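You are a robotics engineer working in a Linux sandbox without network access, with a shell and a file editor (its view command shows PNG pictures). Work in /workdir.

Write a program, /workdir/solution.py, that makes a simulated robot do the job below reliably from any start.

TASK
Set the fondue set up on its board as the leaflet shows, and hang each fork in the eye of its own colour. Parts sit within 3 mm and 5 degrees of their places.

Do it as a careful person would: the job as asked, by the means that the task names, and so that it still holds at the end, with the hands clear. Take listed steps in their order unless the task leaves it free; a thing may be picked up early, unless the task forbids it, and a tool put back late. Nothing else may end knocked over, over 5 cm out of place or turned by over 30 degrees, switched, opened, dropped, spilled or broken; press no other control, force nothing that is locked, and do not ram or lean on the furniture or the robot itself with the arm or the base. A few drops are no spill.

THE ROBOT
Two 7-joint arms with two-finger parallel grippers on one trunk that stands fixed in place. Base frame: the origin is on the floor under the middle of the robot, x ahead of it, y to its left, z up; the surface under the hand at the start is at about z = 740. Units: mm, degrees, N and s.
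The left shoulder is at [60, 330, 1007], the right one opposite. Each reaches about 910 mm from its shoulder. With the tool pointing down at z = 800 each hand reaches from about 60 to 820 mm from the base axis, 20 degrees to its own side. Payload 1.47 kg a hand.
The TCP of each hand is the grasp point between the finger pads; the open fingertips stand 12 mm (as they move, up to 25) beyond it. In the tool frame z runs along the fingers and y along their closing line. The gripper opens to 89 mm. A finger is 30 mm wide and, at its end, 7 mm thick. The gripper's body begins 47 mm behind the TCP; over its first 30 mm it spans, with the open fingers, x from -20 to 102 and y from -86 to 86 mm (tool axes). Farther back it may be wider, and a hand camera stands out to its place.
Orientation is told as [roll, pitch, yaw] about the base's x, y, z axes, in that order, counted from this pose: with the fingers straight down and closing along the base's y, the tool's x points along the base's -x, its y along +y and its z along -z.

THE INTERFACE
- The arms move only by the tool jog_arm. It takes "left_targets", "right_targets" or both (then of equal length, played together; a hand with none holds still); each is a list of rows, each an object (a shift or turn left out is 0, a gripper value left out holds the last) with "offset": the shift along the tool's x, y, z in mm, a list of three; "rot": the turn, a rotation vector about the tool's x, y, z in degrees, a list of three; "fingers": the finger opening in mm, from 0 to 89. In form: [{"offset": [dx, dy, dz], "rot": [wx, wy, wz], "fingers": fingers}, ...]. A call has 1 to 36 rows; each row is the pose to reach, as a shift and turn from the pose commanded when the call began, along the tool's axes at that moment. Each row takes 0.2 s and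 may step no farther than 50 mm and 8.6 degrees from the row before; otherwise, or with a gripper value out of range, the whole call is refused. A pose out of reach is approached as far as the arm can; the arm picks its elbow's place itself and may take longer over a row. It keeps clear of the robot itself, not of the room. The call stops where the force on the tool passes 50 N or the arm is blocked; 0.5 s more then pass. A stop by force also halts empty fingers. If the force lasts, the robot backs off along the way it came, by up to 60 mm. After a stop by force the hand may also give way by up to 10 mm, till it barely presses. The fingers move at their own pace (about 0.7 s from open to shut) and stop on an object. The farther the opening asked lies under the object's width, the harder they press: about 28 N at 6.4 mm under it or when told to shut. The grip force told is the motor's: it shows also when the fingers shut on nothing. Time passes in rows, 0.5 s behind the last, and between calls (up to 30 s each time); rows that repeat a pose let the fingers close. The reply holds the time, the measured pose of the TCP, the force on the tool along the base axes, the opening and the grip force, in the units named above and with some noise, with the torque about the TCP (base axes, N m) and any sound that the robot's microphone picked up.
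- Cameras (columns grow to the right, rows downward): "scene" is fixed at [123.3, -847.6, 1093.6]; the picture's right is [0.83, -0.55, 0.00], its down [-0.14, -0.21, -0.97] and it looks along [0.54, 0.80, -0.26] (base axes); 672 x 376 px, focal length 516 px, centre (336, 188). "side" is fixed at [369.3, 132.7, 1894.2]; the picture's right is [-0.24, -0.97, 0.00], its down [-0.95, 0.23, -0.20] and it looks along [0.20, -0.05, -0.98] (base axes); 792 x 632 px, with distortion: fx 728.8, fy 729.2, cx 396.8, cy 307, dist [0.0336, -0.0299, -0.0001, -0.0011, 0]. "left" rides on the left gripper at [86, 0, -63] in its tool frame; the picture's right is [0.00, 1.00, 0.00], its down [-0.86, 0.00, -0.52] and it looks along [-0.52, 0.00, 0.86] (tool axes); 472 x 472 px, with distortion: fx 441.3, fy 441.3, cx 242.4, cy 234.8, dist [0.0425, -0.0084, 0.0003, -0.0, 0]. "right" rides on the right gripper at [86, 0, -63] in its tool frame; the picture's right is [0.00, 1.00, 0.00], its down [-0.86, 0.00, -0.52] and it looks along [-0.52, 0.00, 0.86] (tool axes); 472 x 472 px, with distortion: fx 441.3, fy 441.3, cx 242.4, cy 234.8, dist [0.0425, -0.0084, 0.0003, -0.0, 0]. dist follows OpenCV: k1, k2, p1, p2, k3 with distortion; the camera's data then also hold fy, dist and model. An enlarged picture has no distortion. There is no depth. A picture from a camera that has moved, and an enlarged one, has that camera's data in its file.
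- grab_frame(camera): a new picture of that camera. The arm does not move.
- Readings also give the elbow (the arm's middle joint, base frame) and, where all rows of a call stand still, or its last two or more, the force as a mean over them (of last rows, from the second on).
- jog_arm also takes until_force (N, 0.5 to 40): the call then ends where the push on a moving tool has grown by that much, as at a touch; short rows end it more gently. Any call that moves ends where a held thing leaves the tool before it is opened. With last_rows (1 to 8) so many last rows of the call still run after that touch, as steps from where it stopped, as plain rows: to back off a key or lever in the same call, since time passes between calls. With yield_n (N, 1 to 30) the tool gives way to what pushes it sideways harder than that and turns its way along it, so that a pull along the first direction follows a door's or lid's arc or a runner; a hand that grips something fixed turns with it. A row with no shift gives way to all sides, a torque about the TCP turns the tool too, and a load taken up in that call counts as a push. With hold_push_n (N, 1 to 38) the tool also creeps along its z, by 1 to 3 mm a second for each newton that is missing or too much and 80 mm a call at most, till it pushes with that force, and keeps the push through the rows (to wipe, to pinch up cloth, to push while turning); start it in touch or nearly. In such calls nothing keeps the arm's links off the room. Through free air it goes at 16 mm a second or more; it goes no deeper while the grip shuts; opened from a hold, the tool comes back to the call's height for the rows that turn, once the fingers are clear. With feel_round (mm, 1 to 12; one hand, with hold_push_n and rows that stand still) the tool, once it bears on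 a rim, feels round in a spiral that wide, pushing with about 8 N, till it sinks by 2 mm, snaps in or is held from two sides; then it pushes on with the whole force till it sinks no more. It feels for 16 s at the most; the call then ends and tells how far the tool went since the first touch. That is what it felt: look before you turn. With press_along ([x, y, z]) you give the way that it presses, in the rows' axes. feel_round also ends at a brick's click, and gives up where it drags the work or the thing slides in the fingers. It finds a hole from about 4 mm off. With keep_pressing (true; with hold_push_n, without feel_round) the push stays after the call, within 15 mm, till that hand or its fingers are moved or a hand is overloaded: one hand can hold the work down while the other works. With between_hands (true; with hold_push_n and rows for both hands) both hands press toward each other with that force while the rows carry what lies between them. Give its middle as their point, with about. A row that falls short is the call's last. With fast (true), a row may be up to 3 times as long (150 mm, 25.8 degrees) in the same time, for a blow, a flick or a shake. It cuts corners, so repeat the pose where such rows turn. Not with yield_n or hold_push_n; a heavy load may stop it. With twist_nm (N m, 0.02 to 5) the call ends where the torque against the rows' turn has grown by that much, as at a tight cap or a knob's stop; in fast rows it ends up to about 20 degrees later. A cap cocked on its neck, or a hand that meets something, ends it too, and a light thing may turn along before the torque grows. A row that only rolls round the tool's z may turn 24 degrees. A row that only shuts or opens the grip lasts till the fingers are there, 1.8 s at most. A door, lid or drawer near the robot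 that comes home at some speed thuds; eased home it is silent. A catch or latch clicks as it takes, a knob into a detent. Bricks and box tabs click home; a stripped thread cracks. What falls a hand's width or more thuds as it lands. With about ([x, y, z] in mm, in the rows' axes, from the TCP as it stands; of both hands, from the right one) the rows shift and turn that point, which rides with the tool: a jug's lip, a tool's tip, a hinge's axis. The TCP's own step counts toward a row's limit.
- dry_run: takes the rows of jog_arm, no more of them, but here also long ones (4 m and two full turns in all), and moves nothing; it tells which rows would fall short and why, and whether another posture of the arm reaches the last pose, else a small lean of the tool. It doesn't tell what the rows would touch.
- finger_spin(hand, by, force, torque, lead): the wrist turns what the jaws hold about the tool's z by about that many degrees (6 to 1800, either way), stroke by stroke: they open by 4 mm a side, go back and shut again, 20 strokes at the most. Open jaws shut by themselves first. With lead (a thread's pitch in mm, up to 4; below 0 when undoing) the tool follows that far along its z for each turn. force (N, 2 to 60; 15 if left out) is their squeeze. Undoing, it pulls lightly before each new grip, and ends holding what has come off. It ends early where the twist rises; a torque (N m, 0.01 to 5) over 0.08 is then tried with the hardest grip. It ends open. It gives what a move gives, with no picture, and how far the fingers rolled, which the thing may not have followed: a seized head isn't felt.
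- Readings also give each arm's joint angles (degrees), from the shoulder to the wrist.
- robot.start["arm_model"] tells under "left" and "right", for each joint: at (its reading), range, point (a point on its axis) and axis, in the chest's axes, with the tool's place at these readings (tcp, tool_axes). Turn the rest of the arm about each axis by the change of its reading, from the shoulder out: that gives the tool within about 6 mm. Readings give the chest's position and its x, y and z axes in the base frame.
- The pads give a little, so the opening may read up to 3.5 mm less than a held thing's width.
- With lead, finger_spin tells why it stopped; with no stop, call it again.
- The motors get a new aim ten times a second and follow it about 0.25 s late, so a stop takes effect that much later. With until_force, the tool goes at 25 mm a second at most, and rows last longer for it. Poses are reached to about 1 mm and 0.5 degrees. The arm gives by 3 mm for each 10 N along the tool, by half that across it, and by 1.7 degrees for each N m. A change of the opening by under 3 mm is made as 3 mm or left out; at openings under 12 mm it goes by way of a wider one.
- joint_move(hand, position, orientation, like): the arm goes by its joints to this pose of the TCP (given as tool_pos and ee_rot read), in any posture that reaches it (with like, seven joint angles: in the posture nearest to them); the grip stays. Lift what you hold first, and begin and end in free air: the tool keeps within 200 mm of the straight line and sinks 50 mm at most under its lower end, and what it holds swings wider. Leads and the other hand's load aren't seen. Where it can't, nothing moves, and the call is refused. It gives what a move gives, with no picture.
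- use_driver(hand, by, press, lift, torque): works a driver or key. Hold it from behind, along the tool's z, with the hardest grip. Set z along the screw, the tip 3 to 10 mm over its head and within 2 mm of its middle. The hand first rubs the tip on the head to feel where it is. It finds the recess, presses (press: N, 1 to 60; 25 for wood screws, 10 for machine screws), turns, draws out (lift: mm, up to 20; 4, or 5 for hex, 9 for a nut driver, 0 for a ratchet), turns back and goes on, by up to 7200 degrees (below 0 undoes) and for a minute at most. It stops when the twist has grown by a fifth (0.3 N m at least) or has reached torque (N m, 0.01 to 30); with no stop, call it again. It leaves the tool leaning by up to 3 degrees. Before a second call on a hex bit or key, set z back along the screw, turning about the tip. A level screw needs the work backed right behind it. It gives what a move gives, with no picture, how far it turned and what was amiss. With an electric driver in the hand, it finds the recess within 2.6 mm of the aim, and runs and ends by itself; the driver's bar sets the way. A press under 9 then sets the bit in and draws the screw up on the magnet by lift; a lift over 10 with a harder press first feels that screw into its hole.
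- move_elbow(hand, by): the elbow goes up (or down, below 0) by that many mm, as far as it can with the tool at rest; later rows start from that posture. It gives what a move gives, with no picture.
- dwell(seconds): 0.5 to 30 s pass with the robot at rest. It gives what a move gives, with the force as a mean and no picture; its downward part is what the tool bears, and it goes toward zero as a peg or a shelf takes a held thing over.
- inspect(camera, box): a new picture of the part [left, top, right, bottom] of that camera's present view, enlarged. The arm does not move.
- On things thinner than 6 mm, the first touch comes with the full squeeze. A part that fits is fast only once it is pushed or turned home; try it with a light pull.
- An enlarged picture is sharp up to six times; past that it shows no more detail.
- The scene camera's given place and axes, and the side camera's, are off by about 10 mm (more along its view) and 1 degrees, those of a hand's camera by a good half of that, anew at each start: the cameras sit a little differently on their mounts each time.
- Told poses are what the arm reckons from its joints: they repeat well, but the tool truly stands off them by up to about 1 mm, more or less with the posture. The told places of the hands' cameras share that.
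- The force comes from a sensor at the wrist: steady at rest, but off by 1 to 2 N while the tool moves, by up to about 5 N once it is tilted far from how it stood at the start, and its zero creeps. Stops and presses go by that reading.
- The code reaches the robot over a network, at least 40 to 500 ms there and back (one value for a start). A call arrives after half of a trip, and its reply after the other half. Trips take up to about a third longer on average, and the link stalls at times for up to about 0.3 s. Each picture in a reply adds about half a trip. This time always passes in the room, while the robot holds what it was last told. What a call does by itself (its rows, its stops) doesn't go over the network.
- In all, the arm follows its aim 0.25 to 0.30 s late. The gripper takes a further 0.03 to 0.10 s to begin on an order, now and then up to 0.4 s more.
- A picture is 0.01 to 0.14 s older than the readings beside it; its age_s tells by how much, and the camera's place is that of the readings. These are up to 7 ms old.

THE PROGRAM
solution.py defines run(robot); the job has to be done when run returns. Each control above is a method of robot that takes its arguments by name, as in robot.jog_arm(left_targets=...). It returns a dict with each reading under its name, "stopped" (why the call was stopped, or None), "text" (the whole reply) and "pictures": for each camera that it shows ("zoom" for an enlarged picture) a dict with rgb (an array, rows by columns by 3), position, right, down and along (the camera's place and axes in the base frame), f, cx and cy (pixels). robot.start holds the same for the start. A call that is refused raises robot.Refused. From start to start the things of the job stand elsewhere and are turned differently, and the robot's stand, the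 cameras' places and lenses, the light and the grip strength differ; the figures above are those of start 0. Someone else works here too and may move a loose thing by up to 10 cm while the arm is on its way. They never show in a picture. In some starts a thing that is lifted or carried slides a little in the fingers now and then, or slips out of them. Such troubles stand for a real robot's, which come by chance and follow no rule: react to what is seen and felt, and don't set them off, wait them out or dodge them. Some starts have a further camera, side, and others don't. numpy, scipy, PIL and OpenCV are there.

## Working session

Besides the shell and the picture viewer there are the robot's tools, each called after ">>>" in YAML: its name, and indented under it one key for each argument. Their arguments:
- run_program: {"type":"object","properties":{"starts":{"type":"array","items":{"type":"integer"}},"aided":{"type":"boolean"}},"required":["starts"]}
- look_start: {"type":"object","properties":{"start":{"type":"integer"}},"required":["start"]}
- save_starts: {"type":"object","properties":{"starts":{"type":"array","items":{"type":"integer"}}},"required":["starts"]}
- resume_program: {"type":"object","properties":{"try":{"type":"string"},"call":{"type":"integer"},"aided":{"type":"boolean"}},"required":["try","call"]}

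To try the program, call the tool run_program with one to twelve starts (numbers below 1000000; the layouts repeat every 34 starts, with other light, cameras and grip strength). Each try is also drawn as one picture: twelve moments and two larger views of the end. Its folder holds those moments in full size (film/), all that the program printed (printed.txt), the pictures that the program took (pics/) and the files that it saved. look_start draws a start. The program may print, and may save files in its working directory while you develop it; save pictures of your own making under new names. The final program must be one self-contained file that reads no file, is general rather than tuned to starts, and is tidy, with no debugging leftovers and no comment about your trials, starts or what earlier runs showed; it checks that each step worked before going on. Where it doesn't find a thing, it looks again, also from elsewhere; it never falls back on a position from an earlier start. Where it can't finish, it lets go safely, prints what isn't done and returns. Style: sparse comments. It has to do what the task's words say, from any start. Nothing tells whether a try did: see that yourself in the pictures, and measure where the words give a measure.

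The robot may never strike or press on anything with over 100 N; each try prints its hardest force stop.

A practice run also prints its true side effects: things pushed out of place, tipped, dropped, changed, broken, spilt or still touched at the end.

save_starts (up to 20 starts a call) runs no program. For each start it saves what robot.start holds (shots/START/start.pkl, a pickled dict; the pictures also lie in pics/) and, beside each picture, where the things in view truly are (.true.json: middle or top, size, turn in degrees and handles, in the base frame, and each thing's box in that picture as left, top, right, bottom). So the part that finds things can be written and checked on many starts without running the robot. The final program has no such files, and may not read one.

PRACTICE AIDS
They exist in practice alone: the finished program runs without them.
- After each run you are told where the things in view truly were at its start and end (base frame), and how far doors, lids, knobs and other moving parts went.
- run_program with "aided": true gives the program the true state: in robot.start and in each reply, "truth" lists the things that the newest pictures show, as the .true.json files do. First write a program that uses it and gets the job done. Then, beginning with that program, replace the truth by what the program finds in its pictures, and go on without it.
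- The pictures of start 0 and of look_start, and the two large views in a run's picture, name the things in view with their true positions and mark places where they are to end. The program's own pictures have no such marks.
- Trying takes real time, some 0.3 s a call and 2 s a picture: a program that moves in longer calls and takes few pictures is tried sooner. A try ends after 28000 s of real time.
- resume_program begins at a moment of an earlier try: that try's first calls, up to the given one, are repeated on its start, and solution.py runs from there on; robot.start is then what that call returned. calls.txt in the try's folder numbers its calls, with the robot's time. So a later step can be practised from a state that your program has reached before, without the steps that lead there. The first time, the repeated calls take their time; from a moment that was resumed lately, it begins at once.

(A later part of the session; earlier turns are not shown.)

```bash
cd /workdir && sed -n 1,300p src/f_job.py
```

```text
# ---------------------------------------------------------------- the job

# Where a camera stands to look over the table: x, y to the hand's own side, tilt of the tool.
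STATIONS = [(480, 440, 33), (600, 430, 48), (600, 100, 48), (480, 100, 33)]
MORE_STATIONS = [(420, 270, 28), (450, 600, 36), (600, 560, 52), (630, 270, 52), (540, 0, 36)]
UNSEEN_ROOM = [prism(shift(650), TABLE + 170, half=(500, 900))]
LOOK_BACK = 70.0


class BoardLost(Setback):
    """The board is not where it was."""


class Room:
    """What is known of the table, and the looking that keeps it true."""

    def __init__(self, robot):
        readings = dict(robot.start)
        self.hands = left, right = Hand(robot, readings, "left"), Hand(robot, readings, "right")
        left.other, right.other = right, left
        self.parked, self.things = set(), []
        self.board = self.leaflet = None
        self.surveyed = False

    def pose_of(self, thing):
        return thing.pose if thing.sits is None else self.board @ thing.sits

    def fixtures(self):
        board, behind = self.board, self.leaflet @ shift(250)
        return [prism(board @ shift(-100), TABLE + BOARD_TOP, half=(155, 85)), prism(board, TABLE + EYE_TOP, 47),
                prism(behind, TABLE + 265, half=(250, 210), lean=LEAFLET_LEAN),
                *[prism(board @ shift(*at), TABLE + 38, 11) for at in SOCKETS]]

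    def obstacles(self, but=None):
        if self.leaflet is None:
            return UNSEEN_ROOM
        obstacles = self.fixtures() + ([] if self.surveyed else [prism(shift(650), TABLE + 90, half=(500, 900))])
        for thing in self.things:
            obstacles += thing.holder
            if thing is not but and self.pose_of(thing) is not None:
                bears = thing.sits is not None and thing.kind.radius > 10
                obstacles += thing.kind.prisms(self.pose_of(thing), 10 if bears else 0)
        return obstacles

    def scene(self):
        """The board with all that is in place on it."""
        scene = BOARD.joined(Shape(), np.eye(4))
        for thing in self.things:
            if thing.sits is not None:
                scene = scene.joined(thing.kind.shape, thing.sits)
        return scene

    def go(self, plan, load=np.zeros((0, 4))):
        if plan is None:
            raise Setback("no arm gets there")
        self.park(plan.hand.other)
        self.parked.discard(plan.hand)
        plan.hand.travel(plan.posture, self.obstacles(), load)

    def park(self, hand):
        if hand not in self.parked:
            pose = shift(330, hand.side * 560, 1080) @ pointing(hand.side * 20, 10)
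            plan = choose([(0, hand, None, [pose, pose])], [1], 89, self.obstacles())
            if plan is None:
                raise Setback(f"the {hand.name} hand has no place to wait")
            hand.travel(plan.posture, self.obstacles())
            self.parked.add(hand)

    def view_from(self, options):
        """A picture from the best of the options (cost, hand, pose)."""
        plan = choose([(cost, hand, pose, [pose, pose]) for cost, hand, pose in options], [1], 89, self.obstacles())
        self.go(plan)
        if plan.hand.opening < 80:
            plan.hand.fingers(89)
        plan.hand.move(plan.choice)
        return plan.hand.look()

    def view_of(self, target, distance, hands=None, bearing=0, tilt=33):
        return self.view_from([
            (0.12 * abs(swing - bearing) + 0.35 * abs(lean - tilt) + 30 * (1 - near) + 4 * (hand in self.parked), hand,
             viewpoint(target, pointing(hand.bearing(frame(target)) + swing, lean), near * distance))
            for hand in hands or self.hands for swing in range(-75, 76, 15)
            for lean in (10, 22, 33, 45, 58) for near in (1, 0.85)])

    def station_views(self, stations):
        for hand in sorted(self.hands, key=lambda hand: hand in self.parked):
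            for x, y, tilt in stations:
                poses = [shift(x - back, hand.side * y, 1180) @ pointing(0, tilt) @ frame(-CAMERA[:3, 3])
                         for back in (0, 30, 60)]
                yield self.view_from([(8 * i, hand, pose) for i, pose in enumerate(poses)])

    def survey(self):
        views = list(self.station_views(STATIONS))
        for hand in self.hands:
            own = [view for view in views if view.hand is hand]
            hand.balance = np.median([white_balance(view) for view in own], 0)
            hand.brink = best_painted(own, TABLE_EDGE, np.array([shift(x, 0, TABLE) for x in range(200, 480, 4)]))[0][0, 3]
        self.find_board(views)
        self.find_leaflet(views)
        for hand in sorted(self.hands, key=lambda hand: hand in self.parked):
            self.calibrate(hand)
        self.find_leaflet(views)
        self.things = fondue_set(self.board)
        self.identify(views)
        if any(thing.pose is None for thing in self.things):
            self.identify(views + list(self.station_views(MORE_STATIONS)))
        self.surveyed = True

    def find_board(self, views):
        """Searches the views, and then from elsewhere."""
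        further = ([view] for view in self.station_views(MORE_STATIONS[::-1] + STATIONS))
        for batch in itertools.chain([views], further):
            sightings = [seen for view in batch for seen in search(view, BOARD, shift(z=TABLE), 2)]
            best = max(sightings, key=lambda seen: seen.quality, default=None)
            if best and best.quality > 0.55:
                self.board = best.pose
                return
        raise Setback("the board is not to be seen")

    def board_view(self, hands=None, bearing=0, tilt=33):
        return self.view_of(apply(self.board, [(-85, 0, 80)])[0], 310, hands, bearing, tilt)

    def refind_board(self):
        self.find_board([self.board_view()])
        self.board = self.measure_board(self.board_view(), span=12)

    def find_leaflet(self, views):
        pose = shift(self.board[0, 3] + 180, self.board[1, 3], TABLE)
        for span, step in (((160, 330, 24), (10, 15, 4)), ((12, 20, 4), (2, 4, 1))):
            grid = itertools.product(*[np.arange(-s, s + 1, d) for s, d in zip(span, step)])
            sixes = np.array([(x, y, 0, 0, 0, yaw) for x, y, yaw in grid], float)
            pose, _ = best_painted(views, LEAFLET, swings(pose, pose, sixes))
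        self.leaflet = pose

    def calibrate(self, hand):
        """Finds how the camera sits on this hand, from several views of the board."""
        for _ in range(4):
            views, poses = [], []
            for bearing, tilt in ((0, 33), (60, 33), (0, 58), (-60, 33), (0, 10)):
                view = self.board_view([hand], bearing, tilt)
                seen = track(view, BOARD, self.board, level(BOARD, 22, 4, 12), (10, 10, 10, 1, 1, 3))
                if seen.edges < 0.5:
                    self.find_board([view])
                    break
                views.append(view)
                poses.append(seen.pose)
            else:
                board, correction, misfit = calibrate(views, BOARD, poses, self.board)
                if misfit < 1.3:
                    self.board, hand.mount = board, hand.mount @ correction
                    return
        raise Setback(f"the {hand.name} camera's views of the board disagree")

    def measure_board(self, view, board=None, others=(), span=6):
        board, scene = self.board if board is None else board, self.scene()
        pivot = shift(*view.ground(view.size[None] / 2, TABLE)[0])
        spread = level(scene, 0.5 + span / 2, 0.1 + span / 8)
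        seen = track(view, scene, board, level(scene, span, span / 4), spread, pivot, others, 120)
        if seen.edges < 0.36 and span:
            raise BoardLost("the board has been moved")
        if max(offset(seen.pose @ shift(x), self.board @ shift(x)) for x in (0, STOVE_X)) > 3 and span:
            self.board = seen.pose
        return seen.pose

    def taken(self):
        return self.fixtures() + [prism for thing in self.things if self.pose_of(thing) is not None
                                  for prism in thing.kind.prisms(self.pose_of(thing))]

    def oriented(self, views, kind, pose, margin=0.0):
        """The pose; or, of a lying rod, the pose end for end if the pictures show it so."""
        if not kind.lies(pose):
            return pose
        pivot, ways = shift(z=kind.centre), []
        for swing in (0, 180):
            poses = np.array([pose @ pivot @ turn("x", swing + angle) @ inverse(pivot) for angle in range(-3, 4)])
            scores = sum(view.edge_score(poses, *view.facing(kind.rod.tail, poses[3], 2), 1.5) for view in views)
            overhangs = kind.axis(poses[3], 2)[:, 0].min() < self.hands[0].brink - 30
            ways.append((scores.max() - 0.5 * overhangs, poses[scores.argmax()]))
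        return ways[1][1] if ways[1][0] > ways[0][0] + margin else pose

    def identify(self, views):
        """Gives each thing that is not yet in sight the best free sighting of its kind, as it is laid out."""
        missing, found = [thing for thing in self.things if thing.pose is None], []
        for kind, view in itertools.product(dict.fromkeys(thing.kind for thing in missing), views):
            rest, looks = kind.rests[0]
            for seen in search(view, looks, rest, 5 if kind.shape is LEG else 2, self.taken()):
                pose = self.oriented(views, kind, seen.pose)
                found.append((agreement(views, looks, pose), kind, pose, looks))
        for score, kind, pose, looks in sorted(found, key=lambda entry: -entry[0]):
            thing = next((thing for thing in missing if thing.kind is kind and thing.pose is None), None)
            if thing and score > 0.6 and room_gaps(pose[None, :3, 3] + (0, 0, 5), 0, self.taken())[0] > 3:
                self.note(thing, pose, looks, views)

    def note(self, thing, pose, looks, views):
        """Records where a loose thing is, and what it rests on."""
        thing.pose, thing.looks = pose, looks
        if looks is LEG_IN_BLOCK:
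            thing.holder = [prism(pose, TABLE + 25, 28)]
        elif thing.kind.hangs and not self.surveyed:
            thing.holder = [rod(*apply(pose, [(0, 0, 30), (0, 0, -100)]), 22, TABLE + 6)]
        elif looks is RING and pose[2, 3] > TABLE + 6:
            slat, score = best_painted(views, SLAT, np.array([pose @ turn("z", yaw) for yaw in range(0, 180, 3)]))
            if score > 0.62:
                thing.holder = [prism(slat, TABLE + 12, half=(58, 19))]

    def rests(self, thing):
        return thing.kind.rests + [(shift(z=TABLE + thing.place[2, 3]), thing.kind.shape.bare)]

    def find(self, thing, hints):
        """Looks for a thing in its place, round the hints, and then all over the table."""
        kind, place, tried = thing.kind, self.board @ thing.place, []
        if any(offset(hint, place) < 110 for hint in hints) and self.examine(thing, place, kind.shape.bare):
            return
        near = (self.view_of((*hint[:2, 3], TABLE + 20), distance) for distance in (300, 420) for hint in hints)
        for view in itertools.chain(near, self.station_views(STATIONS + MORE_STATIONS)):
            sightings = [(seen, looks) for rest, looks in self.rests(thing)
                         for seen in search(view, looks, rest, 2, self.taken() + tried)]
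            seen, looks = max(sightings, key=lambda entry: entry[0].quality, default=(None, None))
            if seen and seen.quality > 0.55:
                if self.examine(thing, seen.pose, looks, [view]):
                    return
                tried.append(prism(frame(kind.middle(seen.pose)), seen.pose[2, 3] + 10, 15))
        raise Setback("it is not to be seen")

    def examine(self, thing, pose, looks, earlier=()):
        """Looks at a supposed pose from two sides; if the thing is thereabouts, records just where."""
        kind, board, scene = thing.kind, self.board, self.scene()
        target, distance = kind.middle(pose), 230 + 0.5 * kind.sweep
        first = self.view_of(target, distance, None, -45, 58)
        views = [*earlier, first, self.view_of(target, distance, [first.hand], 45, 58)]
        if offset(pose, board @ thing.place) < 40:
            board = self.measure_board(views[-1], others=[(looks, pose)])
            board = at_height(refine(views[-2:], scene, board, (3, 3, 3, 0, 0, 0.5), frame(target), [(looks, pose)]), TABLE)
        others, pivot = [(scene, board)], shift(z=kind.centre)
        pose = locate(views, looks, pose, kind.centre, 35 if earlier else 6, others)
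        pose = self.oriented(views, kind, unrolled(pose) if lean_of(pose) > 8 and not kind.period else pose)
        fits = [(agreement(views, kind.shape.bare, pose, others) - 0.025, pose, kind.shape.bare)]
        for rest, looks in self.rests(thing):
            even = standing(*(pose @ pivot)[:2, 3], 0, yaw_of(pose)) @ rest
            distance, angle = apart(even @ pivot, pose @ pivot)
            if distance < 6 and angle < 12:
                even = track(views[-1], looks, even, level(looks, 3, 2), level(looks, 2, 2), others=others).pose
                even = refine(views, looks, even, level(looks, 2, 2), frame(kind.middle(even)), others)
                fits.append((agreement(views, kind.shape.bare, even, others), even, looks))
        score, pose, looks = max(fits, key=lambda fit: fit[0])
        if score > 0.6 and not self.settle(thing, pose, board):
            self.note(thing, pose, looks, views)
        return score > 0.6

    def confirm(self, view, thing, span):
        """Measures a loose thing anew."""
        looks, others = thing.looks, [(self.scene(), self.board)]
        seen = track(view, looks, thing.pose, level(looks, span, span / 2), level(looks, 3, 2), others=others)
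        if seen.edges < 0.4 or seen.paint < 0.5 or self.oriented([view], thing.kind, seen.pose, 0.15) is not seen.pose:
            raise Setback("it is not as it was")
        self.note(thing, seen.pose, looks, [view])

    def verify(self, view, thing, pose):
        """Whether one picture leaves no doubt that the thing sits in its place, near this pose."""
        looks = thing.kind.shape.bare
        board = self.measure_board(view, others=[(looks, pose)])
        others = [(self.scene(), board)]
        seen = track(view, looks, pose, level(looks, 3, 4), level(looks, 2, 2), others=others)
        free = track(view, looks, seen.pose, (8, 8, 6, 0, 0, 0), (4, 4, 4, 5, 5, 3), others=others)
        return seen.edges > max(0.5, free.edges - 0.06) and seen.paint > 0.45 and self.settle(thing, seen.pose, board)

    def settle(self, thing, pose, board):
        """Records that the thing sits in its place, if this pose is near enough to that."""
        distance, angle = apart(turned_like(board @ thing.place, pose, thing.kind.period), pose)
        if distance < 2.6 and angle < (2.5 if thing.placings < 3 else 4):
            thing.sits = inverse(board) @ pose
        return thing.sits is not None


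def turned_like(place, pose, period):
    """The place, in that one of its equal turns that is nearest to the pose."""
    swing = yaw_of(pose) - yaw_of(place)
    return place @ turn("z", swing - wrap(swing, period) if period else swing)


def carry_way(start, goal, radius, obstacles, brink):
    """A point to go by, and the least height at which a disc passes over everything."""
    widened, ways = np.array(obstacles) + (0, 0, 0, 0, 0, radius, 0, 0), []
    for back in (0, 70, 140):
        via = (start + goal)[:3, 3] / 2
        via[0] = max(via[0] - back, brink + 100)
        line = np.vstack([segment(start[:3, 3], via, 12), segment(via, goal[:3, 3], 12)])
        heights = np.arange(start[2, 3] + 50, TABLE + 330, 10)
        gaps = [room_gaps(np.c_[line[:, :2], np.full(len(line), z)], 0, widened).min() for z in heights]
        height = next((z for z, gap in zip(heights, gaps) if gap > 25), heights[-1])
        ways.append((height + back / 3, via, height))
    return min(ways, key=lambda way: way[0])[1:]


class Job(Room):
    """Puts the things in their places."""

    def pick_keys(self, thing, grip):
```

```bash
cd /workdir && sed -n 301,580p src/f_job.py; cat dev/vt.py dev/w6.py dev/w5.py dev/t7.py
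```

```text
        tool = thing.pose @ grip
        return [thing.kind.viewpoint(thing.pose, tool), tool @ shift(z=-LOOK_BACK), tool]

    def leave_keys(self, thing, goal, grip):
        tool = goal @ grip
        return [tool, tool @ shift(z=-45), thing.kind.viewpoint(goal, tool)]

    def usable(self, thing, grips):
        """(cost, hand, grip) for the grips that keep the fingers off the table; what has failed costs more."""
        tips = [(x, 0, fingertip(thing.kind.width)) for x in (15, -15)]
        clear = [(cost, grip) for cost, grip in grips if apply(thing.pose @ grip, tips)[:, 2].min() > TABLE + 0.6]
        return [(cost + 3 * (hand in self.parked)
                 + sum(5 + 15 * (failed is grip) for other, failed in thing.misses if other is hand), hand, grip)
                for hand in self.hands for cost, grip in clear]

    def plan_direct(self, thing):
        if thing.kind.lies(thing.pose):
            return self.plan_lift(thing)
        return self.plan_carry(thing, self.board @ thing.place, thing.kind.period)

    def plan_carry(self, thing, goal, period):
        """A grip, and a way to the goal; this may be turned about the vertical by whole periods."""
        kind, start, obstacles = thing.kind, thing.pose, self.obstacles(but=thing)
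        lies, hang = kind.lies(start), start[2, 3] - kind.axis(start, 2)[:, 2].min()
        sweep = max(map(abs, kind.extent)) if lies else kind.sweep
        via, height = carry_way(shift(z=-hang) @ start, goal, sweep, obstacles, self.hands[0].brink)
        height += hang
        top, options = max(height, goal[2, 3] + 90 + hang / 2), []

        def posed(at, z, spin):
            return frame((*at, z), (turn("z", yaw_of(start) + spin - yaw_of(goal)) @ goal)[:3, :3])

        for cost, hand, grip in self.usable(thing, kind.rod.cross_grips if lies else kind.grips):
            tool, natural = start @ grip, hand.bearing(goal) - hand.bearing(start)
            swing = abs(wrap(yaw_of(tool) + 180 - hand.bearing(tool)))
            if swing > 100 and lean_of(tool) < 165 and lean_of(start) < 5:
                continue
            first, pick = wrap(yaw_of(goal) - yaw_of(start), period) if period else natural, self.pick_keys(thing, grip)
            for spin in [first + n * (period or 30) for n in range(-2, 3) if abs(first + n * period) < 280]:
                end = posed(goal[:2, 3], goal[2, 3], spin)
                way = [posed(start[:2, 3], height, 0), posed(via[:2], top, spin / 2), at_height(end, top)]
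                keys = pick + [pose @ grip for pose in way] + self.leave_keys(thing, end, grip)
                options.append((cost + 0.04 * swing + 0.03 * abs(spin - natural), hand, (grip, way, end), keys))
        return choose(options, [2, 3, 2, 5, 5, 4, 2, 2], kind.opening, obstacles)

    def plan_lift(self, thing):
        """A grip on a lying thing, for a hand that can also stand it in its place."""
        options = []
        for (cost, hand, grip), outwards in itertools.product(self.usable(thing, thing.kind.rod.end_grips), (0, -70, 90)):
            raised = shift(*spot(hand.bearing(thing.pose), outwards), 170) @ thing.pose
            way = [shift(z=50) @ thing.pose, raised]
            keys = self.pick_keys(thing, grip) + [pose @ grip for pose in way]
            risk = max(0, hand.brink + 90 - raised[0, 3]) / 5 + abs(outwards) / 40
            options.append((cost + risk, hand, (grip, way, None), keys))
        while options:
            plan = choose(options, [2, 3, 2, 4], thing.kind.opening, self.obstacles(but=thing))
            if plan is None or self.plan_stand(plan.hand, thing, plan.choice[0]):
                return plan
            options = [option for option in options if option[1] is not plan.hand]
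        return None

    def plan_stand(self, hand, thing, grip):
        """A side from which to bring the thing, upright, over its place."""
        place, obstacles, options = self.board @ thing.place, self.obstacles(but=thing), []
        for swing in range(-105, 106, 15):
            goal = standing(*place[:3, 3], hand.bearing(place) + swing + 180)
            above = shift(z=thing.kind.engage + 10) @ goal
            before = above @ shift(120, 0, 30)
            tips = segment(*[apply(pose, [(0, 0, thing.kind.extent[0])])[0] for pose in (before, above)], 20)
            if room_gaps(tips, 0, obstacles).min() > 8:
                keys = [before @ grip, above @ grip] + self.leave_keys(thing, goal, grip)
                options.append((0.1 * abs(swing), hand, None, keys))
        return choose(options, [3, 5, 2, 2], thing.kind.opening, obstacles)

    def plan_stopover(self, thing):
        """A way to a free spot from which the thing can be taken to its place."""
        kind, obstacles = thing.kind, self.obstacles(but=thing)
        lies, goals = kind.lies(thing.pose), []
        for x, y in itertools.product(range(400, 700, 30), range(-540, 541, 30)):
            goal = shift(x, y, TABLE + kind.radius) @ LYING if lies else shift(x, y, TABLE)
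            free = room_gaps(kind.axis(goal, 8) * (1, 1, 0), kind.sweep, obstacles).min()
            if free > (40 if lies else 25) and x > self.hands[0].brink + 100:
                goals.append((np.hypot(x - 530, abs(y) - 330) + 0.3 * offset(goal, thing.pose), goal))
        for _, goal in sorted(goals, key=lambda entry: entry[0])[:32:4]:
            plan = self.plan_carry(thing, goal, 360 * lies)
            if plan and self.plan_direct(replace(thing, pose=plan.choice[2], misses=[])):
                return plan
        raise Setback("no hand can take it to its place")

    def holds(self, hand, kind):
        return hand.opening == 0 and abs(hand.gap - kind.width) < 4.5

    def pick(self, plan, thing):
        """Takes the thing; gives its pose in the tool's frame."""
        hand, kind, grip, planned = plan.hand, thing.kind, plan.choice[0], thing.pose
        thing.misses.append((hand, grip))
        self.go(plan)
        hand.fingers(kind.opening)
        for step, span in enumerate((12, 5)):
            hand.move(self.pick_keys(thing, grip)[step])
            self.confirm(hand.look(), thing, span)
        if offset(thing.pose, planned) > 9:
            raise Setback("it has been moved")
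        tool = thing.pose @ grip
        hand.move(tool @ shift(z=-42))
        if hand.feel(tool, 5, 4) and apart(hand.pose, tool)[0] > 6:
            raise Setback(f"the fingers met something {apart(hand.pose, tool)[0]:.0f} mm short of it")
        hand.fingers(0)
        if not self.holds(hand, kind):
            raise Setback(f"the fingers closed to {hand.gap:.0f} mm")
        thing.misses.pop()
        held = inverse(hand.pose) @ thing.pose
        return shift(y=inverse(grip)[1, 3] - held[1, 3]) @ held

    def measure_held(self, view, kind, held, guess=None):
        """The pose in the tool's frame of the thing that is held; it may have slid between the pads."""
        shape, pads = kind.shape.bare, view.tool @ shift(z=16)
        span, spread = (2, 1.5, 2, 0, 0, 0), np.array([1, 1, 1, 0.4, 1.2, 0.4])
        if kind.period:  # pinched at its rim, it droops and swings
            span, spread = (0, 0, 2, 4, 0, 6), np.array([0.5, 1, 1, 2.5, 1.2, 3])
        firm = track(view, shape, view.tool @ held, span, spread, pads, lever=50).pose
        slid, span = (firm, (13, 0, 13, 0, 14, 0)) if guess is None else (view.tool @ guess, (1.5, 1, 1.5, 0, 0, 0))
        spread = np.maximum(spread, (3, 0, 3, 0, 3, 0))
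        slid = track(view, shape, slid, span, spread, pads, lever=50).pose
        if kind.rod:  # its near end fills the view, but only the far end shows how it leans
            end = frame(kind.axis(slid, 2)[1], view.tool[:3, :3])
            leans = swings(end, slid, np.outer(np.arange(-18, 18, 0.5), (0, 0, 0, 0, 1, 0)))
            slid = refine([view], shape, max(leans, key=lambda pose: view.evidence(shape, pose)), spread, end)
        doubt = 0.07 * len(view.outline(shape, firm)[0])
        return inverse(view.tool) @ (slid if view.evidence(shape, slid) > view.evidence(shape, firm) + doubt else firm)

    def sight(self, hand, thing, held, board=None):
        """Measures the held thing and the board with one look."""
        kind, view = thing.kind, hand.look()
        close, seen = view, self.measure_held(view, kind, held)
        if kind.hangs:
            ends = view.project(kind.axis(view.tool @ seen, 2))
            half = np.ptp(ends, axis=0).max() / 2 + 44
            middle = np.clip(ends.mean(0) - (0, 8), half, view.size - half)
            close = hand.look(np.r_[middle - half, middle + half].astype(int).tolist())
            seen = self.measure_held(close, kind, held, seen)
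        others = [(kind.shape, view.tool @ seen)]
        if board is None:
            return seen, self.measure_board(view, others=others)
        return seen, self.measure_board(close, board, others, 0)

    def lower(self, hand, kind, tool):
        """Goes down until the thing bears, and past a catch; gives how far above the tool's pose it ends."""
        for force in (kind.weight + 3, kind.weight + 8):
            stages = [(kind.engage - 25, 1.5), (8, 5)] * (kind.engage > 40) + [(-5 - force, 1.5)]
            if not any(hand.feel(shift(z=height) @ tool, force, pace)
                       for height, pace in stages if tool[2, 3] + height < hand.aim[2, 3]):
                raise BoardLost("nothing bears it in its place")
            if not self.holds(hand, kind):
                raise Setback("it slipped out")
            high = hand.pose[2, 3] - tool[2, 3]
            if not 2.2 < high < min(kind.engage + 1, 100):
                break
        return high

    def deliver(self, hand, thing, held):
        """Brings the held thing from above its place into it; gives its pose."""
        kind = thing.kind
        snug = min(max(kind.engage / 2, kind.engage - 7), 15)
        held, board = self.sight(hand, thing, held)
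        below = [other for other in self.things if other.sits is not None and offset(other.place, thing.place) < 1]
        drift = shift(*0.5 * (below[-1].sits - below[-1].place)[:2, 3]) if below else np.eye(4)
        for attempt in range(3):
            for again in (True, False):
                goal = turned_like(board @ drift @ thing.place, hand.pose @ held, kind.period)
                hand.move(shift(z=kind.engage + 10) @ goal @ inverse(held), pace=25)
                if again:
                    held, board = self.sight(hand, thing, held, board)
                    hand.aim = hand.pose
            miss = goal @ shift(*spot(120 * attempt, min(attempt, 1)))
            if self.lower(hand, kind, miss @ inverse(held)) <= snug:
                return goal
            hand.move(at_height(hand.aim, (goal @ inverse(held))[2, 3] + kind.engage + 10), pace=15)
        raise Setback("it does not go in")

    def let_go(self, hand, thing, pose):
        grip = inverse(pose) @ hand.aim
        hand.fingers(min(thing.kind.width + 11, thing.kind.opening))
        hand.move(*self.leave_keys(thing, pose, grip)[1:])

    def transfer(self, thing):
        """One try at bringing a loose thing into its place, or to a spot from which that can be done."""
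        kind, planned, direct = thing.kind, thing.pose, self.plan_direct(thing)
        plan = direct or self.plan_stopover(thing)
        hand, (grip, way, end) = plan.hand, plan.choice
        held = self.pick(plan, thing)
        origin, thing.pose, lifted = thing.pose, None, None
        way = [origin @ inverse(planned) @ way[0]] + way[1:]
        load = np.c_[kind.axis(held, 7), np.full(7, 14)]
        try:
            hand.move(*[pose @ inverse(held) for pose in way], pace=25)
            if not direct:
                return self.set_down(hand, thing, end, held)
            if kind.lies(origin):
                lifted = Plan(hand, None, hand.posture)
                self.go(self.plan_stand(hand, thing, grip), load)
            goal = self.deliver(hand, thing, held)
        except Setback:
            if self.holds(hand, kind):
                clear = max(way[-1][2, 3], TABLE + thing.place[2, 3] + kind.engage + 30) - (hand.aim @ held)[2, 3]
                hand.move(shift(z=max(0, clear)) @ hand.aim, pace=25)
                if lifted:
                    self.go(lifted, load)
                hand.move(*[pose @ inverse(held) for pose in way[-2::-1]], pace=25)
                self.set_down(hand, thing, origin, held)
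            raise
        self.let_go(hand, thing, goal)
        thing.placings += 1
        sure = kind.shape is not POT and self.verify(hand.look(), thing, goal)
        if not sure and not self.examine(thing, goal, kind.shape.bare):
            raise Setback("it is not in its place")

    def set_down(self, hand, thing, pose, held):
        tool = pose @ inverse(held)
        hand.move(shift(z=35) @ tool, pace=25)
        hand.feel(shift(z=-8 - thing.kind.weight) @ tool, thing.kind.weight + 3)
        self.let_go(hand, thing, pose)
        thing.pose = pose

    def withdraw(self, hand):
        """Puts down whatever the fingers are shut on, and rises into free air."""
        if hand.opening == 0:
            if hand.gap > 3:
                hand.feel(at_height(hand.aim, TABLE + 25), 6, 5)
            hand.fingers(hand.gap + 11)
        for back in (0, 50):
            with suppress(Setback):
                pose = hand.aim @ shift(z=-back)
                return hand.move(pose, at_height(pose, max(pose[2, 3], TABLE + 250)), pace=25)

    def fit(self, thing):
        """Brings the thing into its place, with several tries; gives what is amiss, or None."""
        hints, trouble = [], None
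        for _ in range(9):
            try:
                if isinstance(trouble, BoardLost):
                    self.refind_board()
                if self.pose_of(thing) is None:
                    self.find(thing, hints)
                if thing.sits is None:
                    hints, trouble = [thing.pose], "it sits badly"
                    self.transfer(thing)
                if thing.sits is not None:
                    return None
            except Setback as setback:
                trouble, thing.pose = setback, None
                for hand in set(self.hands) - self.parked:
                    hints = [hand.pose] + hints[-1:]
                    self.withdraw(hand)
        return trouble

    def work(self):
        self.survey()
        for thing in self.things:
            trouble = self.fit(thing)
            if trouble:
                print(f"The {thing.name} is not in place: {trouble}")
                if not thing.kind.hangs:
                    return


def run(robot):
    job = Job(robot)
    try:
        job.work()
    except Setback as setback:
        print("Stopped:", setback)
    for hand in sorted(job.hands, key=lambda hand: hand in job.parked):
        with suppress(Setback):
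            job.park(hand)
    undone = [thing.name for thing in job.things if thing.sits is None] if job.things else ["everything"]
    print("Not done: " + ", ".join(undone) if undone else "The fondue set is up.")
import sys,time; sys.path[:0]=['/workdir/dev']
from lg import *
exec(''.join(open('/workdir/src/'+f).read() for f in ('a_base.py','b_arm.py','c_vision.py','d_shapes.py','e_things.py','f_job.py')))
np.set_printoptions(precision=2,suppress=True,linewidth=190)
class FH:
    def __init__(s,n): s.name=n; s.mount=np.eye(4); s.balance=np.ones(3,np.float32)
def views(run,want=None):
    L=load(run); H={n:FH(n) for n in('left','right')}; V=[]
    for l in L:
        if want and not any(w in l['tag'] for w in want): continue
        h=H[l['hand']]; r=l['read']; h.gap=r[h.name+'_finger_gap']; h.pose=frame(r[h.name+'_tool_pos'])
        v=View(l['pic'],h); v.tag=l['tag']; v.l=l; V.append(v)
    return V,H
FORK={c:fork_shape(c) for c in EYES}
SH={'fondue board':BOARD,'burner bowl':BOWL,'fuel tin':TIN,'burner cover':COVER,'burner snuffer':SNUFFER,'stove leg':LEG,'stove ring':RING,'fondue pot':POT,'splash guard':GUARD,**{c+' fondue fork':FORK[c] for c in EYES}}
NM=dict(bowl='burner bowl',tin='fuel tin',cover='burner cover',snuffer='burner snuffer',leg='stove leg',ring='stove ring',pot='fondue pot',guard='splash guard',**{c:c+' fondue fork' for c in EYES})
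LIE=turn('y',-90); OLDFORK=shift(-57.5)@LIE
def tpose(t):
    c=np.array(t['centre']); z=t['foot_top_z'][0]; n=t['name']
    if n=='stove ring': return standing(c[0],c[1],c[2]-4,t['yaw'])@shift(0,-9.7)
    if n=='fondue pot': return standing(c[0],c[1],z,t['yaw']-90)@shift(-30)
    if 'fork' in n: return standing(*c,t['yaw']+90)@OLDFORK
    if 'board' in n: return standing(c[0],c[1],z,t['yaw'])@shift(100)
    return standing(c[0],c[1],z,0)
def draw(v,shape,pose,sc=1,im=None,col=(255,0,255),others=(),gamma=1):
    if im is None: im=cv2.resize((v.rgb[...,::-1]**gamma*255).astype(np.uint8),None,fx=sc,fy=sc,interpolation=cv2.INTER_CUBIC)
    P=v.outline(shape,pose,others,6)[0]
    for u in (v.project(apply(pose,P))+.5)*sc-.5:
        cv2.circle(im,(int(u[0]*16),int(u[1]*16)),10,col,-1,cv2.LINE_AA,4)
    return im
RUNS=['/workdir/runs/011_start%d'%i for i in (2,3,4,6,8,22)]+['/workdir/runs/009_start30']
def tr(v,name): return [tpose(t) for t in v.l['truth'] if t['name']==name]
def calib(V,H,verbose=False):
    for n,h in H.items():
        S=[v for v in V if v.hand is h and v.tag=='survey']; h.balance=white_balance(S[0])
        B=[v for v in V if v.hand is h and v.tag=='board']+[S[2],S[3]]; T=tr(B[0],'fondue board')[0]
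        B=[v for v in B if tr(v,'fondue board') and offset(tr(v,'fondue board')[0],T)<2]
        ss=[track(v,BOARD,T,level(BOARD,18,3,12),(10,10,10,1,1,3)) for v in B]
        keep=[i for i,s in enumerate(ss) if s.share>.3 and s.edges>.35]
        if not keep: continue
        flat=standing(*ss[keep[0]].pose[:3,3],yaw_of(ss[keep[0]].pose))
        poses=[ss[i].pose for i in keep]
        pose,corr,mis=calibrate([B[i] for i in keep],BOARD,poses,at_height(flat,TABLE)); h.mount=corr
        if verbose: print(n,len(keep),'mount',as_six(corr),'mis %.2f'%mis,'err',as_six(inverse(T@shift(-100))@pose@shift(-100))[[0,1,5]],[(round(float(s.edges),2),round(float(s.share),2)) for s in ss],np.array([judge(B[i],BOARD,pose).edges for i in keep]))
import functools,pickle,os
def ready(r,*want):
    V,H=views(r,want); f='/workdir/dev/cal_%s.pkl'%os.path.basename(r)
    if os.path.exists(f):
        for n,(m,b) in pickle.load(open(f,'rb')).items(): H[n].mount,H[n].balance=m,b
    else:
        V2,H2=views(r,('survey','board')); calib(V2,H2)
        for n in H: H[n].mount,H[n].balance=H2[n].mount,H2[n].balance
        pickle.dump({n:(h.mount,h.balance) for n,h in H.items()},open(f,'wb'))
    return V
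def crop(v,shape,pose,size=400,gamma=.7,others=(),pad=1.15):
    P=v.project(apply(pose,v.outline(shape,pose,others,3)[0])); lo,hi=P.min(0),P.max(0); c=(lo+hi)/2; w=(hi-lo).max()*pad+8; sc=size/w
    M=np.array([[sc,0,size/2-sc*c[0]],[0,sc,size/2-sc*c[1]]]); im=cv2.warpAffine((v.rgb[...,::-1]**gamma*255).astype(np.uint8),M,(size,size),flags=cv2.INTER_CUBIC)
    for u in v.project(apply(pose,v.outline(shape,pose,others,9/sc)[0]))@M[:,:2].T+M[:,2]:
        cv2.circle(im,(int(u[0]*16),int(u[1]*16)),14,(255,0,255) ,-1,cv2.LINE_AA,4)
    return im
def label(im,t): cv2.putText(im,t,(4,14),0,.45,(0,255,255),1,cv2.LINE_AA); return im
def logged(r,*want):
    """views of a run of the real program, with its own calibration"""
    V,H=views(r,want)
    last=load_last(r)
    for n,(m,b) in last['mounts'].items(): H[n].mount,H[n].balance=m,b
    return V
def load_last(r): return pickle.load(open(rundir(r)+'/log.pkl','rb'))[-1]['extra']
def state(v):
    e=v.l['extra']; J=Job.__new__(Job); J.surveyed=True; J.parked=set(); J.board=e['board']; J.leaflet=e['leaflet']; J.things=fondue_set(J.board)
    for t in J.things: t.pose,t.sits=e['things'][t.name]
    return J,{t.name.replace(' ','_'):t for t in J.things}
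# examine on logs
from w1 import *
import vt
R={}
for r in sorted(glob.glob(sys.argv[1])):
    if not os.path.exists(r+'/log.pkl'): continue
    V=logged(r,'examine'); i=0
    for a,b in zip(V[::2],V[1::2]):
        if a.tag!=b.tag or a.l['extra']['n_earlier']: continue
        J,T=state(a); t=T[a.tag.split()[1]]; pose=a.l['extra']['pose']; J.hands=[a.hand]; a.hand.brink=282
        q=[a,b]; J.view_of=lambda *x,**k:q.pop(0)
        _a=vt.agreement; A=[]
        def ag(*x,**k): A.append(_a(*x,**k)); return A[-1]
        vt.agreement=ag
        ok=J.examine(t,pose,t.kind.shape.bare); vt.agreement=_a
        TT=[x for v in (a,b) for x in v.l['truth'] if x['name']==tname(t.name)]; B=[tpose(x) for v in (a,b) for x in v.l['truth'] if x['name']=='fondue board']
        if not TT or not B: continue
        P=J.pose_of(t); x=min(TT,key=lambda x:offset(tpose(x),pose)); U=shift(*x['centre']) if t.kind.hangs else tpose(x)
        if P is None: print(r[-2:],t.name,"FAILED",A); continue
        est=(inverse(J.board)@P-t.place)[:2,3]; tru=(inverse(B[0])@U-t.place)[:2,3]
        R.setdefault(t.name.split()[-1 if 'leg' not in t.name else 0],[]).append(np.r_[est-tru,tru,A[-1]-A[0],wrap(yaw_of(P)-yaw_of(J.board)-yaw_of(U)+yaw_of(B[0]),t.kind.period) if t.kind.period else 0])
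        if t.sits is None: print(r[-2:],t.name,'loose',est,tru,lean_of(P))
for n,e in R.items():
    e=np.array(e); print('%-8s'%n,len(e),'err mean',e[:,:2].mean(0),'sd',e[:,:2].std(0),'max %.1f'%length(e[:,:2]).max(),'| true mean',e[:,2:4].mean(0),'max %.1f'%length(e[:,2:4]).max(),'level-free min %.2f'%e[:,4].min(),e[:,5] if e[:,5].any() else '')
# verify on logs
from w1 import *
import vt
for r in sorted(glob.glob(sys.argv[1])):
    if not os.path.exists(r+'/log.pkl'): continue
    V=logged(r,'after'); out=[]
    for v in V:
        J,T=state(v); t=T[v.tag.split()[1]]; k=t.kind; pose=v.l['extra']['pose']
        if offset(pose,J.board@t.place)>20: continue
        S=[]; _t=vt.track
        def tk(*a,**kw): s=_t(*a,**kw); S.append(s); return s
        vt.track=tk
        try: ok=J.verify(v,t,pose)
        except Setback as e: ok=str(e)
        vt.track=_t
        TT=[x for x in v.l['truth'] if x['name']==tname(t.name)]; x=min(TT,key=lambda x:offset(tpose(x),pose)) if TT else None
        if ok is not True or (x and x['tilt']>2): print(r[-2:],t.name,ok,' '.join('%.2f/%.2f'%(s.edges,s.paint) for s in S),(inverse(J.board@t.place)@S[-1].pose)[:3,3],'%.1f'%lean_of(S[-1].pose),x and (x['tilt'],x['foot_top_z']),flush=True)
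        else: out.append('%.2f'%S[1].edges)
    print(r[-2:],'ok',' '.join(out))
from vt import *
from kin1 import layout
from w1 import tname
import pickle
class Rb: pass
def make(i):
    r=Rb(); r.start=pickle.load(open(f'/workdir/shots/{i}/start.pkl','rb')); J=Job(r); D=layout(i); J.board=tpose(D['fondue board'][0]); J.things=fondue_set(J.board); J.surveyed=True
    # leaflet from the fixed cameras
    vs=[]
    for c in ('side','scene'):
        if c in r.start['pictures']:
            h=FH('x'); h.gap=89; p=r.start['pictures'][c]; R=np.transpose([p[k] for k in('right','down','along')]); h.pose=frame(p['position'],Rotation.from_matrix(R).as_matrix())@inverse(CAMERA)
            v=View(p,h); v.maps[h.mount.tobytes()]=np.full((400,400),1e4,np.float32); u=v.project(apply(J.board,[(x,y,0) for x in range(-350,200,20) for y in(-130,-150,-170,-200)])); m=np.median(sample(v.rgb,u),0); h.balance=np.float32(np.array([.86,1,.72])*m[1]/m); vs.append(v)
    J.find_leaflet(vs[:1])
    F={c:tpose(D[c+' fondue fork'][0]) for c in EYES if c+' fondue fork' in D}; F['purple']=between(F['red'],F['green'],[.5])[0]
    legs=[tpose(t) for t in D['stove leg']]
    J.surveyed=False
    J.hands[0].brink=J.hands[1].brink=BR.get(i,282)
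    for t in J.things:
        t.looks=t.kind.rests[0][1]
        t.pose=F[t.name.split()[0]] if 'fork' in t.name else legs.pop() if 'leg' in t.name else tpose(D[tname(t.name)][0])
        if 'ring' in t.name: t.holder=[prism(t.pose,TABLE+12,half=(58,19))]
        else: J.note(t,t.pose,t.looks,[])
    J.surveyed=True
    return J
BR={}
if __name__=='__main__':
  for i in eval(sys.argv[1]):
    J=make(i); out=[]; t0=time.time()
    for t in J.things:
        k=t.kind; n=t.name.split()[0 if k.hangs else -1][:3]
        p=J.plan_direct(t)
        if p is None:
            try:
                p=J.plan_stopover(t); t.pose=p.choice[2]; n+='(STOP %s%.0f)'%(p.hand.name[0],p.margin); p=J.plan_direct(t)
            except Setback: n+='(NOSTOP)'
        if k.lies(t.pose):
            q=p and J.plan_stand(p.hand,t,p.choice[0])
            out.append(n+(':NONE' if p is None else ':%s%.0f,%.0f'%(p.hand.name[0],p.margin,q.margin)))
        else:
            out.append(n+(':NONE' if p is None else ':%s%.0f/%.0f'%(p.hand.name[0],180-lean_of(p.choice[0]),p.margin)))
        t.pose=None; t.sits=t.place
    print(i,' '.join(out),'%.0fs'%(time.time()-t0),flush=True)
```

```bash
cd /workdir && ls runs | tail -30; cat dev/w2.py; cat dev/lg.py; head -30 dev/w1.py; grep -n "snuffer" -A3 runs/017_start57/out.txt | head -60
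```

```text
009_start30
010_start1
011_start2
011_start22
011_start3
011_start4
011_start6
011_start8
012_start40
012_start43
013_start40
014_start44
014_start45
014_start46
014_start47
014_start48
014_start49
014_start50
014_start51
015_start51
016_start52
016_start53
016_start54
016_start55
017_start56
017_start57
017_start58
017_start59
017_start60
017_start61
# measure_held on logs vs truth
from w1 import *
def tn(tag): return tname(tag.split(' ',1)[1].replace('_',' '))
for r in sorted(glob.glob(sys.argv[1])):
    if not os.path.exists(r+'/log.pkl'): continue
    V=logged(r,'sight','hover','look'); held=None; out=[]
    for v in V:
        if v.tag.startswith('look'): held=None; continue
        J,T=state(v); t=T[v.tag.split()[1]]; k=t.kind
        if held is None: held=v.l['extra']['held']
        t0=time.time()
        if k.hangs and v.focus<500:
            guess=J.measure_held(v,k,held); mv=as_six(inverse(held)@guess)
            if length(mv[:3])>3 or length(mv[3:])>3: print('   rough',r[-2:],v.tag,mv.round(1))
            continue
        new=J.measure_held(v,k,held,guess if k.hangs else None)
        P=v.tool@new; n=tn(v.tag); TT=[x for x in v.l['truth'] if x['name']==n]
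        mv=as_six(inverse(held)@new); held=new
        if not TT: continue
        c={'burner bowl':(0,0,13),'fuel tin':(0,0,16),'burner cover':(0,0,7),'burner snuffer':(0,0,12),'stove leg':(0,0,40),'stove ring':(0,-0,4),'fondue pot':(30,0,34),'splash guard':(0,0,13)}.get(n,(0,0,-57.5))
        e=apply(P,[c])[0]; x=min(TT,key=lambda x:length(x['centre']-e)); d=np.array(x['centre'])-e; yaw=0
        if n=='stove ring': d=tpose(x)[:3,3]-P[:3,3]
        if k.period: yaw=wrap(yaw_of(tpose(x))-yaw_of(P),k.period)
        if length(d[:2])>2.3 or abs(d[2])>2.5 or abs(yaw)>1.5 or length(mv[:3])>3 or length(mv[3:])>4:
            print(r[-7:],v.tag,v.size,'err',d,'yaw %.1f'%yaw,'tilt %.1f/%.1f'%(x['tilt'],lean_of(P)),'moved',mv.round(1),'%.1fs'%(time.time()-t0),flush=True)
    del V
import pickle,sys,cv2,numpy as np,glob,os
def rundir(r):
    return r if os.path.isdir(str(r)) else glob.glob('/workdir/runs/%03d_*'%int(r))[0]
def load(r):
    d=rundir(r); L=pickle.load(open(d+'/log.pkl','rb')); fs=sorted([f for f in glob.glob(d+'/pics/*.png') if not os.path.basename(f).startswith('000')],key=lambda f:int(os.path.basename(f).split('_')[0]))
    for l,f in zip(L,fs[len(fs)-len(L):]): l['pic']['rgb']=cv2.imread(f)[...,::-1].copy(); l['file']=f
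    return L
def mont(ims,nc,fn='/workdir/dev/m.png'):
    h=max(i.shape[0] for i in ims);w=max(i.shape[1] for i in ims)
    ims=[np.pad(i,((0,h-i.shape[0]),(0,w-i.shape[1]),(0,0))) for i in ims]
    while len(ims)%nc: ims.append(ims[0]*0)
    cv2.imwrite(fn,np.vstack([np.hstack(ims[i:i+nc]) for i in range(0,len(ims),nc)]))
if __name__=='__main__':
    L=load(sys.argv[1]); a=sys.argv[2]
    ids=[i for i,l in enumerate(L) if any(t in l['tag'] for t in a[1:].split(','))] if a[0]==':' else eval(a)
    nc=int(sys.argv[3]); sc=float(sys.argv[4]) if len(sys.argv)>4 else 1; ims=[]
    for i in ids:
        im=L[i]['pic']['rgb'][...,::-1].copy()
        if len(sys.argv)>5: im=(255*(im/255.)**float(sys.argv[5])).astype(np.uint8)
        im=cv2.resize(im,None,fx=sc,fy=sc,interpolation=cv2.INTER_AREA if sc<1 else cv2.INTER_CUBIC)
        cv2.putText(im,'%d %s'%(i,L[i]['tag']),(5,15),0,0.5,(255,0,255),1); ims.append(im)
    mont(ims,nc); print(len(L))
# survey test on logs of the real program
from vt import *
import glob
TN={'snuffer':'burner snuffer','pot':'fondue pot'}
def tname(n): return TN.get(n,'stove leg' if 'leg' in n else n.replace(' fork',' fondue fork'))
def job(V,brink=None):
    J=Job.__new__(Job); J.surveyed=False; J.parked=set(); J.hands=list({v.hand.name:v.hand for v in V}.values()); return J
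if __name__=='__main__':
  for r in sorted(glob.glob(sys.argv[1])):
    if not os.path.exists(r+'/log.pkl'): continue
    V=logged(r,'survey')[:8]; e=logged(r,'look')[0].l['extra']; J=job(V); J.board=e['board']; J.leaflet=e['leaflet']; J.things=fondue_set(J.board)
    J.hands[0].brink=best_painted(V[:4], TABLE_EDGE, np.array([shift(x, 0, TABLE) for x in range(200, 480, 4)]))[0][0, 3]
    t0=time.time(); J.identify(V); out=[]
    for t in J.things:
        T=[T for v in V for T in tr(v,tname(t.name))]
        if t.pose is None: out.append(t.name+' MISSING'); continue
        if T:
            U=min(T,key=lambda U:offset(U,t.pose)); a=wrap(apart(t.pose,U)[1],t.kind.shape.period) if t.kind.shape.reach else 0
            out.append('%s %.2f'%(t.name.split()[-1 if 'fork' not in t.name else 0],agreement(V,t.looks,t.pose))+(' D%.1f'%offset(U,t.pose) if offset(U,t.pose)>3 else '')+(' A%.0f'%a if abs(a)>3 else ''))
    print(r[-11:],'%.0fs'%(time.time()-t0),' '.join(out),flush=True)
  import resource; print(resource.getrusage(0).ru_maxrss/1000)
29:[116 206s] snuffer right tilt 36 margin 30
30-[123 216s]   confirm 0.63/1.00 err[ 1.1 -0.1  0. ]
31-[125 218s]   confirm 0.58/1.00 err[ 0.8 -0.1  0. ]
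32-[128 224s]   picked gap 15.7 force 26.1
--
36:[138 243s]   verify snuffer False 0.73/1.00 0.72/1.00 0.76/1.00 False 
37:[147 255s]   examine snuffer True 0.90 loose rel [1.2 3.  0. ] lean 0.0 yaw 133.2 err[1.1 0.3 0. ] 
38:[147 255s] snuffer left tilt 0 margin 30
39-[155 270s]   confirm 0.77/0.60 err[ 0.2 -0.6  0. ]
40-[157 271s]   confirm 0.78/0.57 err[ 0.1 -0.5  0. ]
41-[160 277s]   picked gap 15.7 force 26.0
--
45:[169 290s]   verify snuffer True 0.63/1.00 0.74/0.60 0.74/0.60 [0.2 0.8 0. ] err[-1.1  1.4 -0. ]
46-[169 290s] leg 1 right tilt 24 margin 29
47-[176 302s]   confirm 0.97/0.60 err[ 0.8 -0.3  0. ]
48-[178 304s]   confirm 0.87/0.70 err[ 0.7 -0.2  0. ]
```

```bash
cd /workdir && sed -n 1,46p runs/017_start57/out.txt | cut -c1-230; sed -n 120,142p runs/017_start57/calls.txt | cut -c1-260
```

```text
[26 32s] board found [614.9 -54.1 740. ] -90.3 err[ 4.9 -4.1  0. ] 0.58/1.00 0.89/1.00 0.78/1.00
[41 60s] mount right [-3.4  4.4  0.7  0.  -0.3 -0.1] err[ 0.4 -0.1  0. ] 0.83/1.00 0.88/1.00 0.78/1.00 0.82/1.00 0.88/0.97
[59 89s] mount left [-3.6 -4.7  6.4 -0.2 -0.4  0.2] err[-0.4 -0.5  0. ] 0.81/1.00 0.84/1.00 0.77/1.00 0.85/1.00 0.88/0.96
[59 89s] brink [np.float64(320.0), np.float64(332.0)] leaflet [803.6  32.5] missing [] 
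[59 89s] burner bowl left tilt 0 margin 29
[63 123s]   confirm 0.87/0.87 err[0.3 0.  0. ]
[65 125s]   confirm 0.85/0.82 err[-0.1  0.5  0. ]
[68 131s]   picked gap 57.0 force 25.6
[70 135s]   sight 0.73/0.72 0.69/0.75 0.64/1.00 held moved [0.4 0.  0.9 0.3 0.3 0. ]  board [-0.5  0.2] 0.1 err[-0.5 -0.2  0. ]
[72 137s]   sight 0.67/0.72 0.67/0.72 0.21/1.00 held moved [ 0.  -0.   0.1 -0.   0.   0. ]  board [-0.4  0.4] 0.1 err[-0.4 -0.1  0. ]
[74 142s]   lower 0.8 [0.3 0.3 0. ]
[77 145s]   verify burner bowl True 0.67/1.00 0.78/0.94 0.79/0.94 [ 0.1 -0.2 -0. ] err[-0.1 -0.6 -0. ]
[77 145s] fuel tin left tilt 0 margin 30
[82 150s]   confirm 0.87/0.93 err[-0.  0.  0.]
[84 152s]   confirm 0.87/0.90 err[0.  0.3 0. ]
[87 158s]   picked gap 46.7 force 25.6
[90 164s]   sight 0.89/1.00 0.89/1.00 0.59/1.00 held moved [ 0.2  0.4  0.3  0.6  0.1 -0. ]  board [-0.1  0.2] -0.1 err[-0.8 -0.3  0. ]
[92 166s]   sight 0.90/1.00 0.90/1.00 0.50/1.00 held moved [-0.1  0.1 -0.1  0.1  0.  -0. ]  board [-0.2  0.4] -0.1 err[-1. -0.  0.]
[94 174s]   lower 0.3 [-0.3  0.1  0.6]
[97 176s]   verify fuel tin True 0.68/1.00 0.95/1.00 0.95/1.00 [0.8 1.  0. ] err[ 0.1 -0.3 -0. ]
[97 176s] burner cover left tilt 0 margin 30
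[102 182s]   confirm 0.94/0.95 err[-0.4 -0.5  0. ]
[104 184s]   confirm 0.92/1.00 err[-0.3 -0.2  0. ]
[107 190s]   picked gap 57.9 force 25.4
[109 195s]   sight 0.78/0.99 0.78/0.99 0.70/1.00 held moved [ 0.2  0.2  0.5 -0.   0.1 -0. ]  board [0.1 0.1] -0.1 err[-0.5 -0.4  0. ]
[111 197s]   sight 0.72/0.91 0.72/0.91 0.48/1.00 held moved [ 0.1 -0.   0.1 -0.1 -0.  -0. ]  board [-0.2  0.5] -0.1 err[-0.8 -0.   0. ]
[113 203s]   lower 0.5 [0.1 0.  0.8]
[116 206s]   verify burner cover True 0.64/1.00 0.92/0.84 0.92/0.84 [-0.3  0.3  0. ] err[ 0.4 -0.2  0. ]
[116 206s] snuffer right tilt 36 margin 30
[123 216s]   confirm 0.63/1.00 err[ 1.1 -0.1  0. ]
[125 218s]   confirm 0.58/1.00 err[ 0.8 -0.1  0. ]
[128 224s]   picked gap 15.7 force 26.1
[131 232s]   sight 0.53/0.96 0.55/0.95 0.76/1.00 held moved [-0.3  0.3  0.3 -0.  -0.2 -0. ]  board [0.1 0.5] -0.1 err[-0.6  0.1  0. ]
[133 235s]   sight 0.57/0.96 0.58/0.96 0.69/1.00 held moved [ 0.  -0.1  0.2 -0.  -0.  -0. ]  board [-0.1  0.6] -0.1 err[-0.7  0.1  0. ]
[135 240s]   lower 0.3 [-0.7 -0.7 -1.6]
[138 243s]   verify snuffer False 0.73/1.00 0.72/1.00 0.76/1.00 False 
[147 255s]   examine snuffer True 0.90 loose rel [1.2 3.  0. ] lean 0.0 yaw 133.2 err[1.1 0.3 0. ] 
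[147 255s] snuffer left tilt 0 margin 30
[155 270s]   confirm 0.77/0.60 err[ 0.2 -0.6  0. ]
[157 271s]   confirm 0.78/0.57 err[ 0.1 -0.5  0. ]
[160 277s]   picked gap 15.7 force 26.0
[162 279s]   sight 0.65/0.68 0.65/0.68 0.60/1.00 held moved [ 0.1  0.3 -0.1 -0.1 -0.   0. ]  board [ 0.9 -1.2] -0.1 err[ 0.3 -1.7 -0. ]
[164 282s]   sight 0.63/0.65 0.63/0.65 0.46/1.00 held moved [-0.   0.  -0.1 -0.  -0.  -0. ]  board [ 1.1 -1.1] -0.1 err[ 0.5 -1.6 -0. ]
[166 287s]   lower 0.2 [-0.2 -0.3  1. ]
[169 290s]   verify snuffer True 0.63/1.00 0.74/0.60 0.74/0.60 [0.2 0.8 0. ] err[-1.1  1.4 -0. ]
[169 290s] leg 1 right tilt 24 margin 29
120 214.0 s joint_move
121 215.2 s jog_arm
122 216.3 s jog_arm
123 216.4 s grab_frame
124 218.2 s jog_arm
125 218.3 s grab_frame
126 219.6 s jog_arm
127 222.8 s jog_arm
128 223.8 s jog_arm
129 228.8 s jog_arm
130 232.3 s jog_arm
131 232.4 s grab_frame
132 234.8 s jog_arm
133 234.9 s grab_frame
134 236.4 s jog_arm
135 239.9 s jog_arm
136 240.9 s jog_arm
137 242.9 s jog_arm
138 242.9 s grab_frame
139 245.3 s joint_move
140 247.3 s joint_move
141 248.5 s jog_arm
142 249.7 s jog_arm
```

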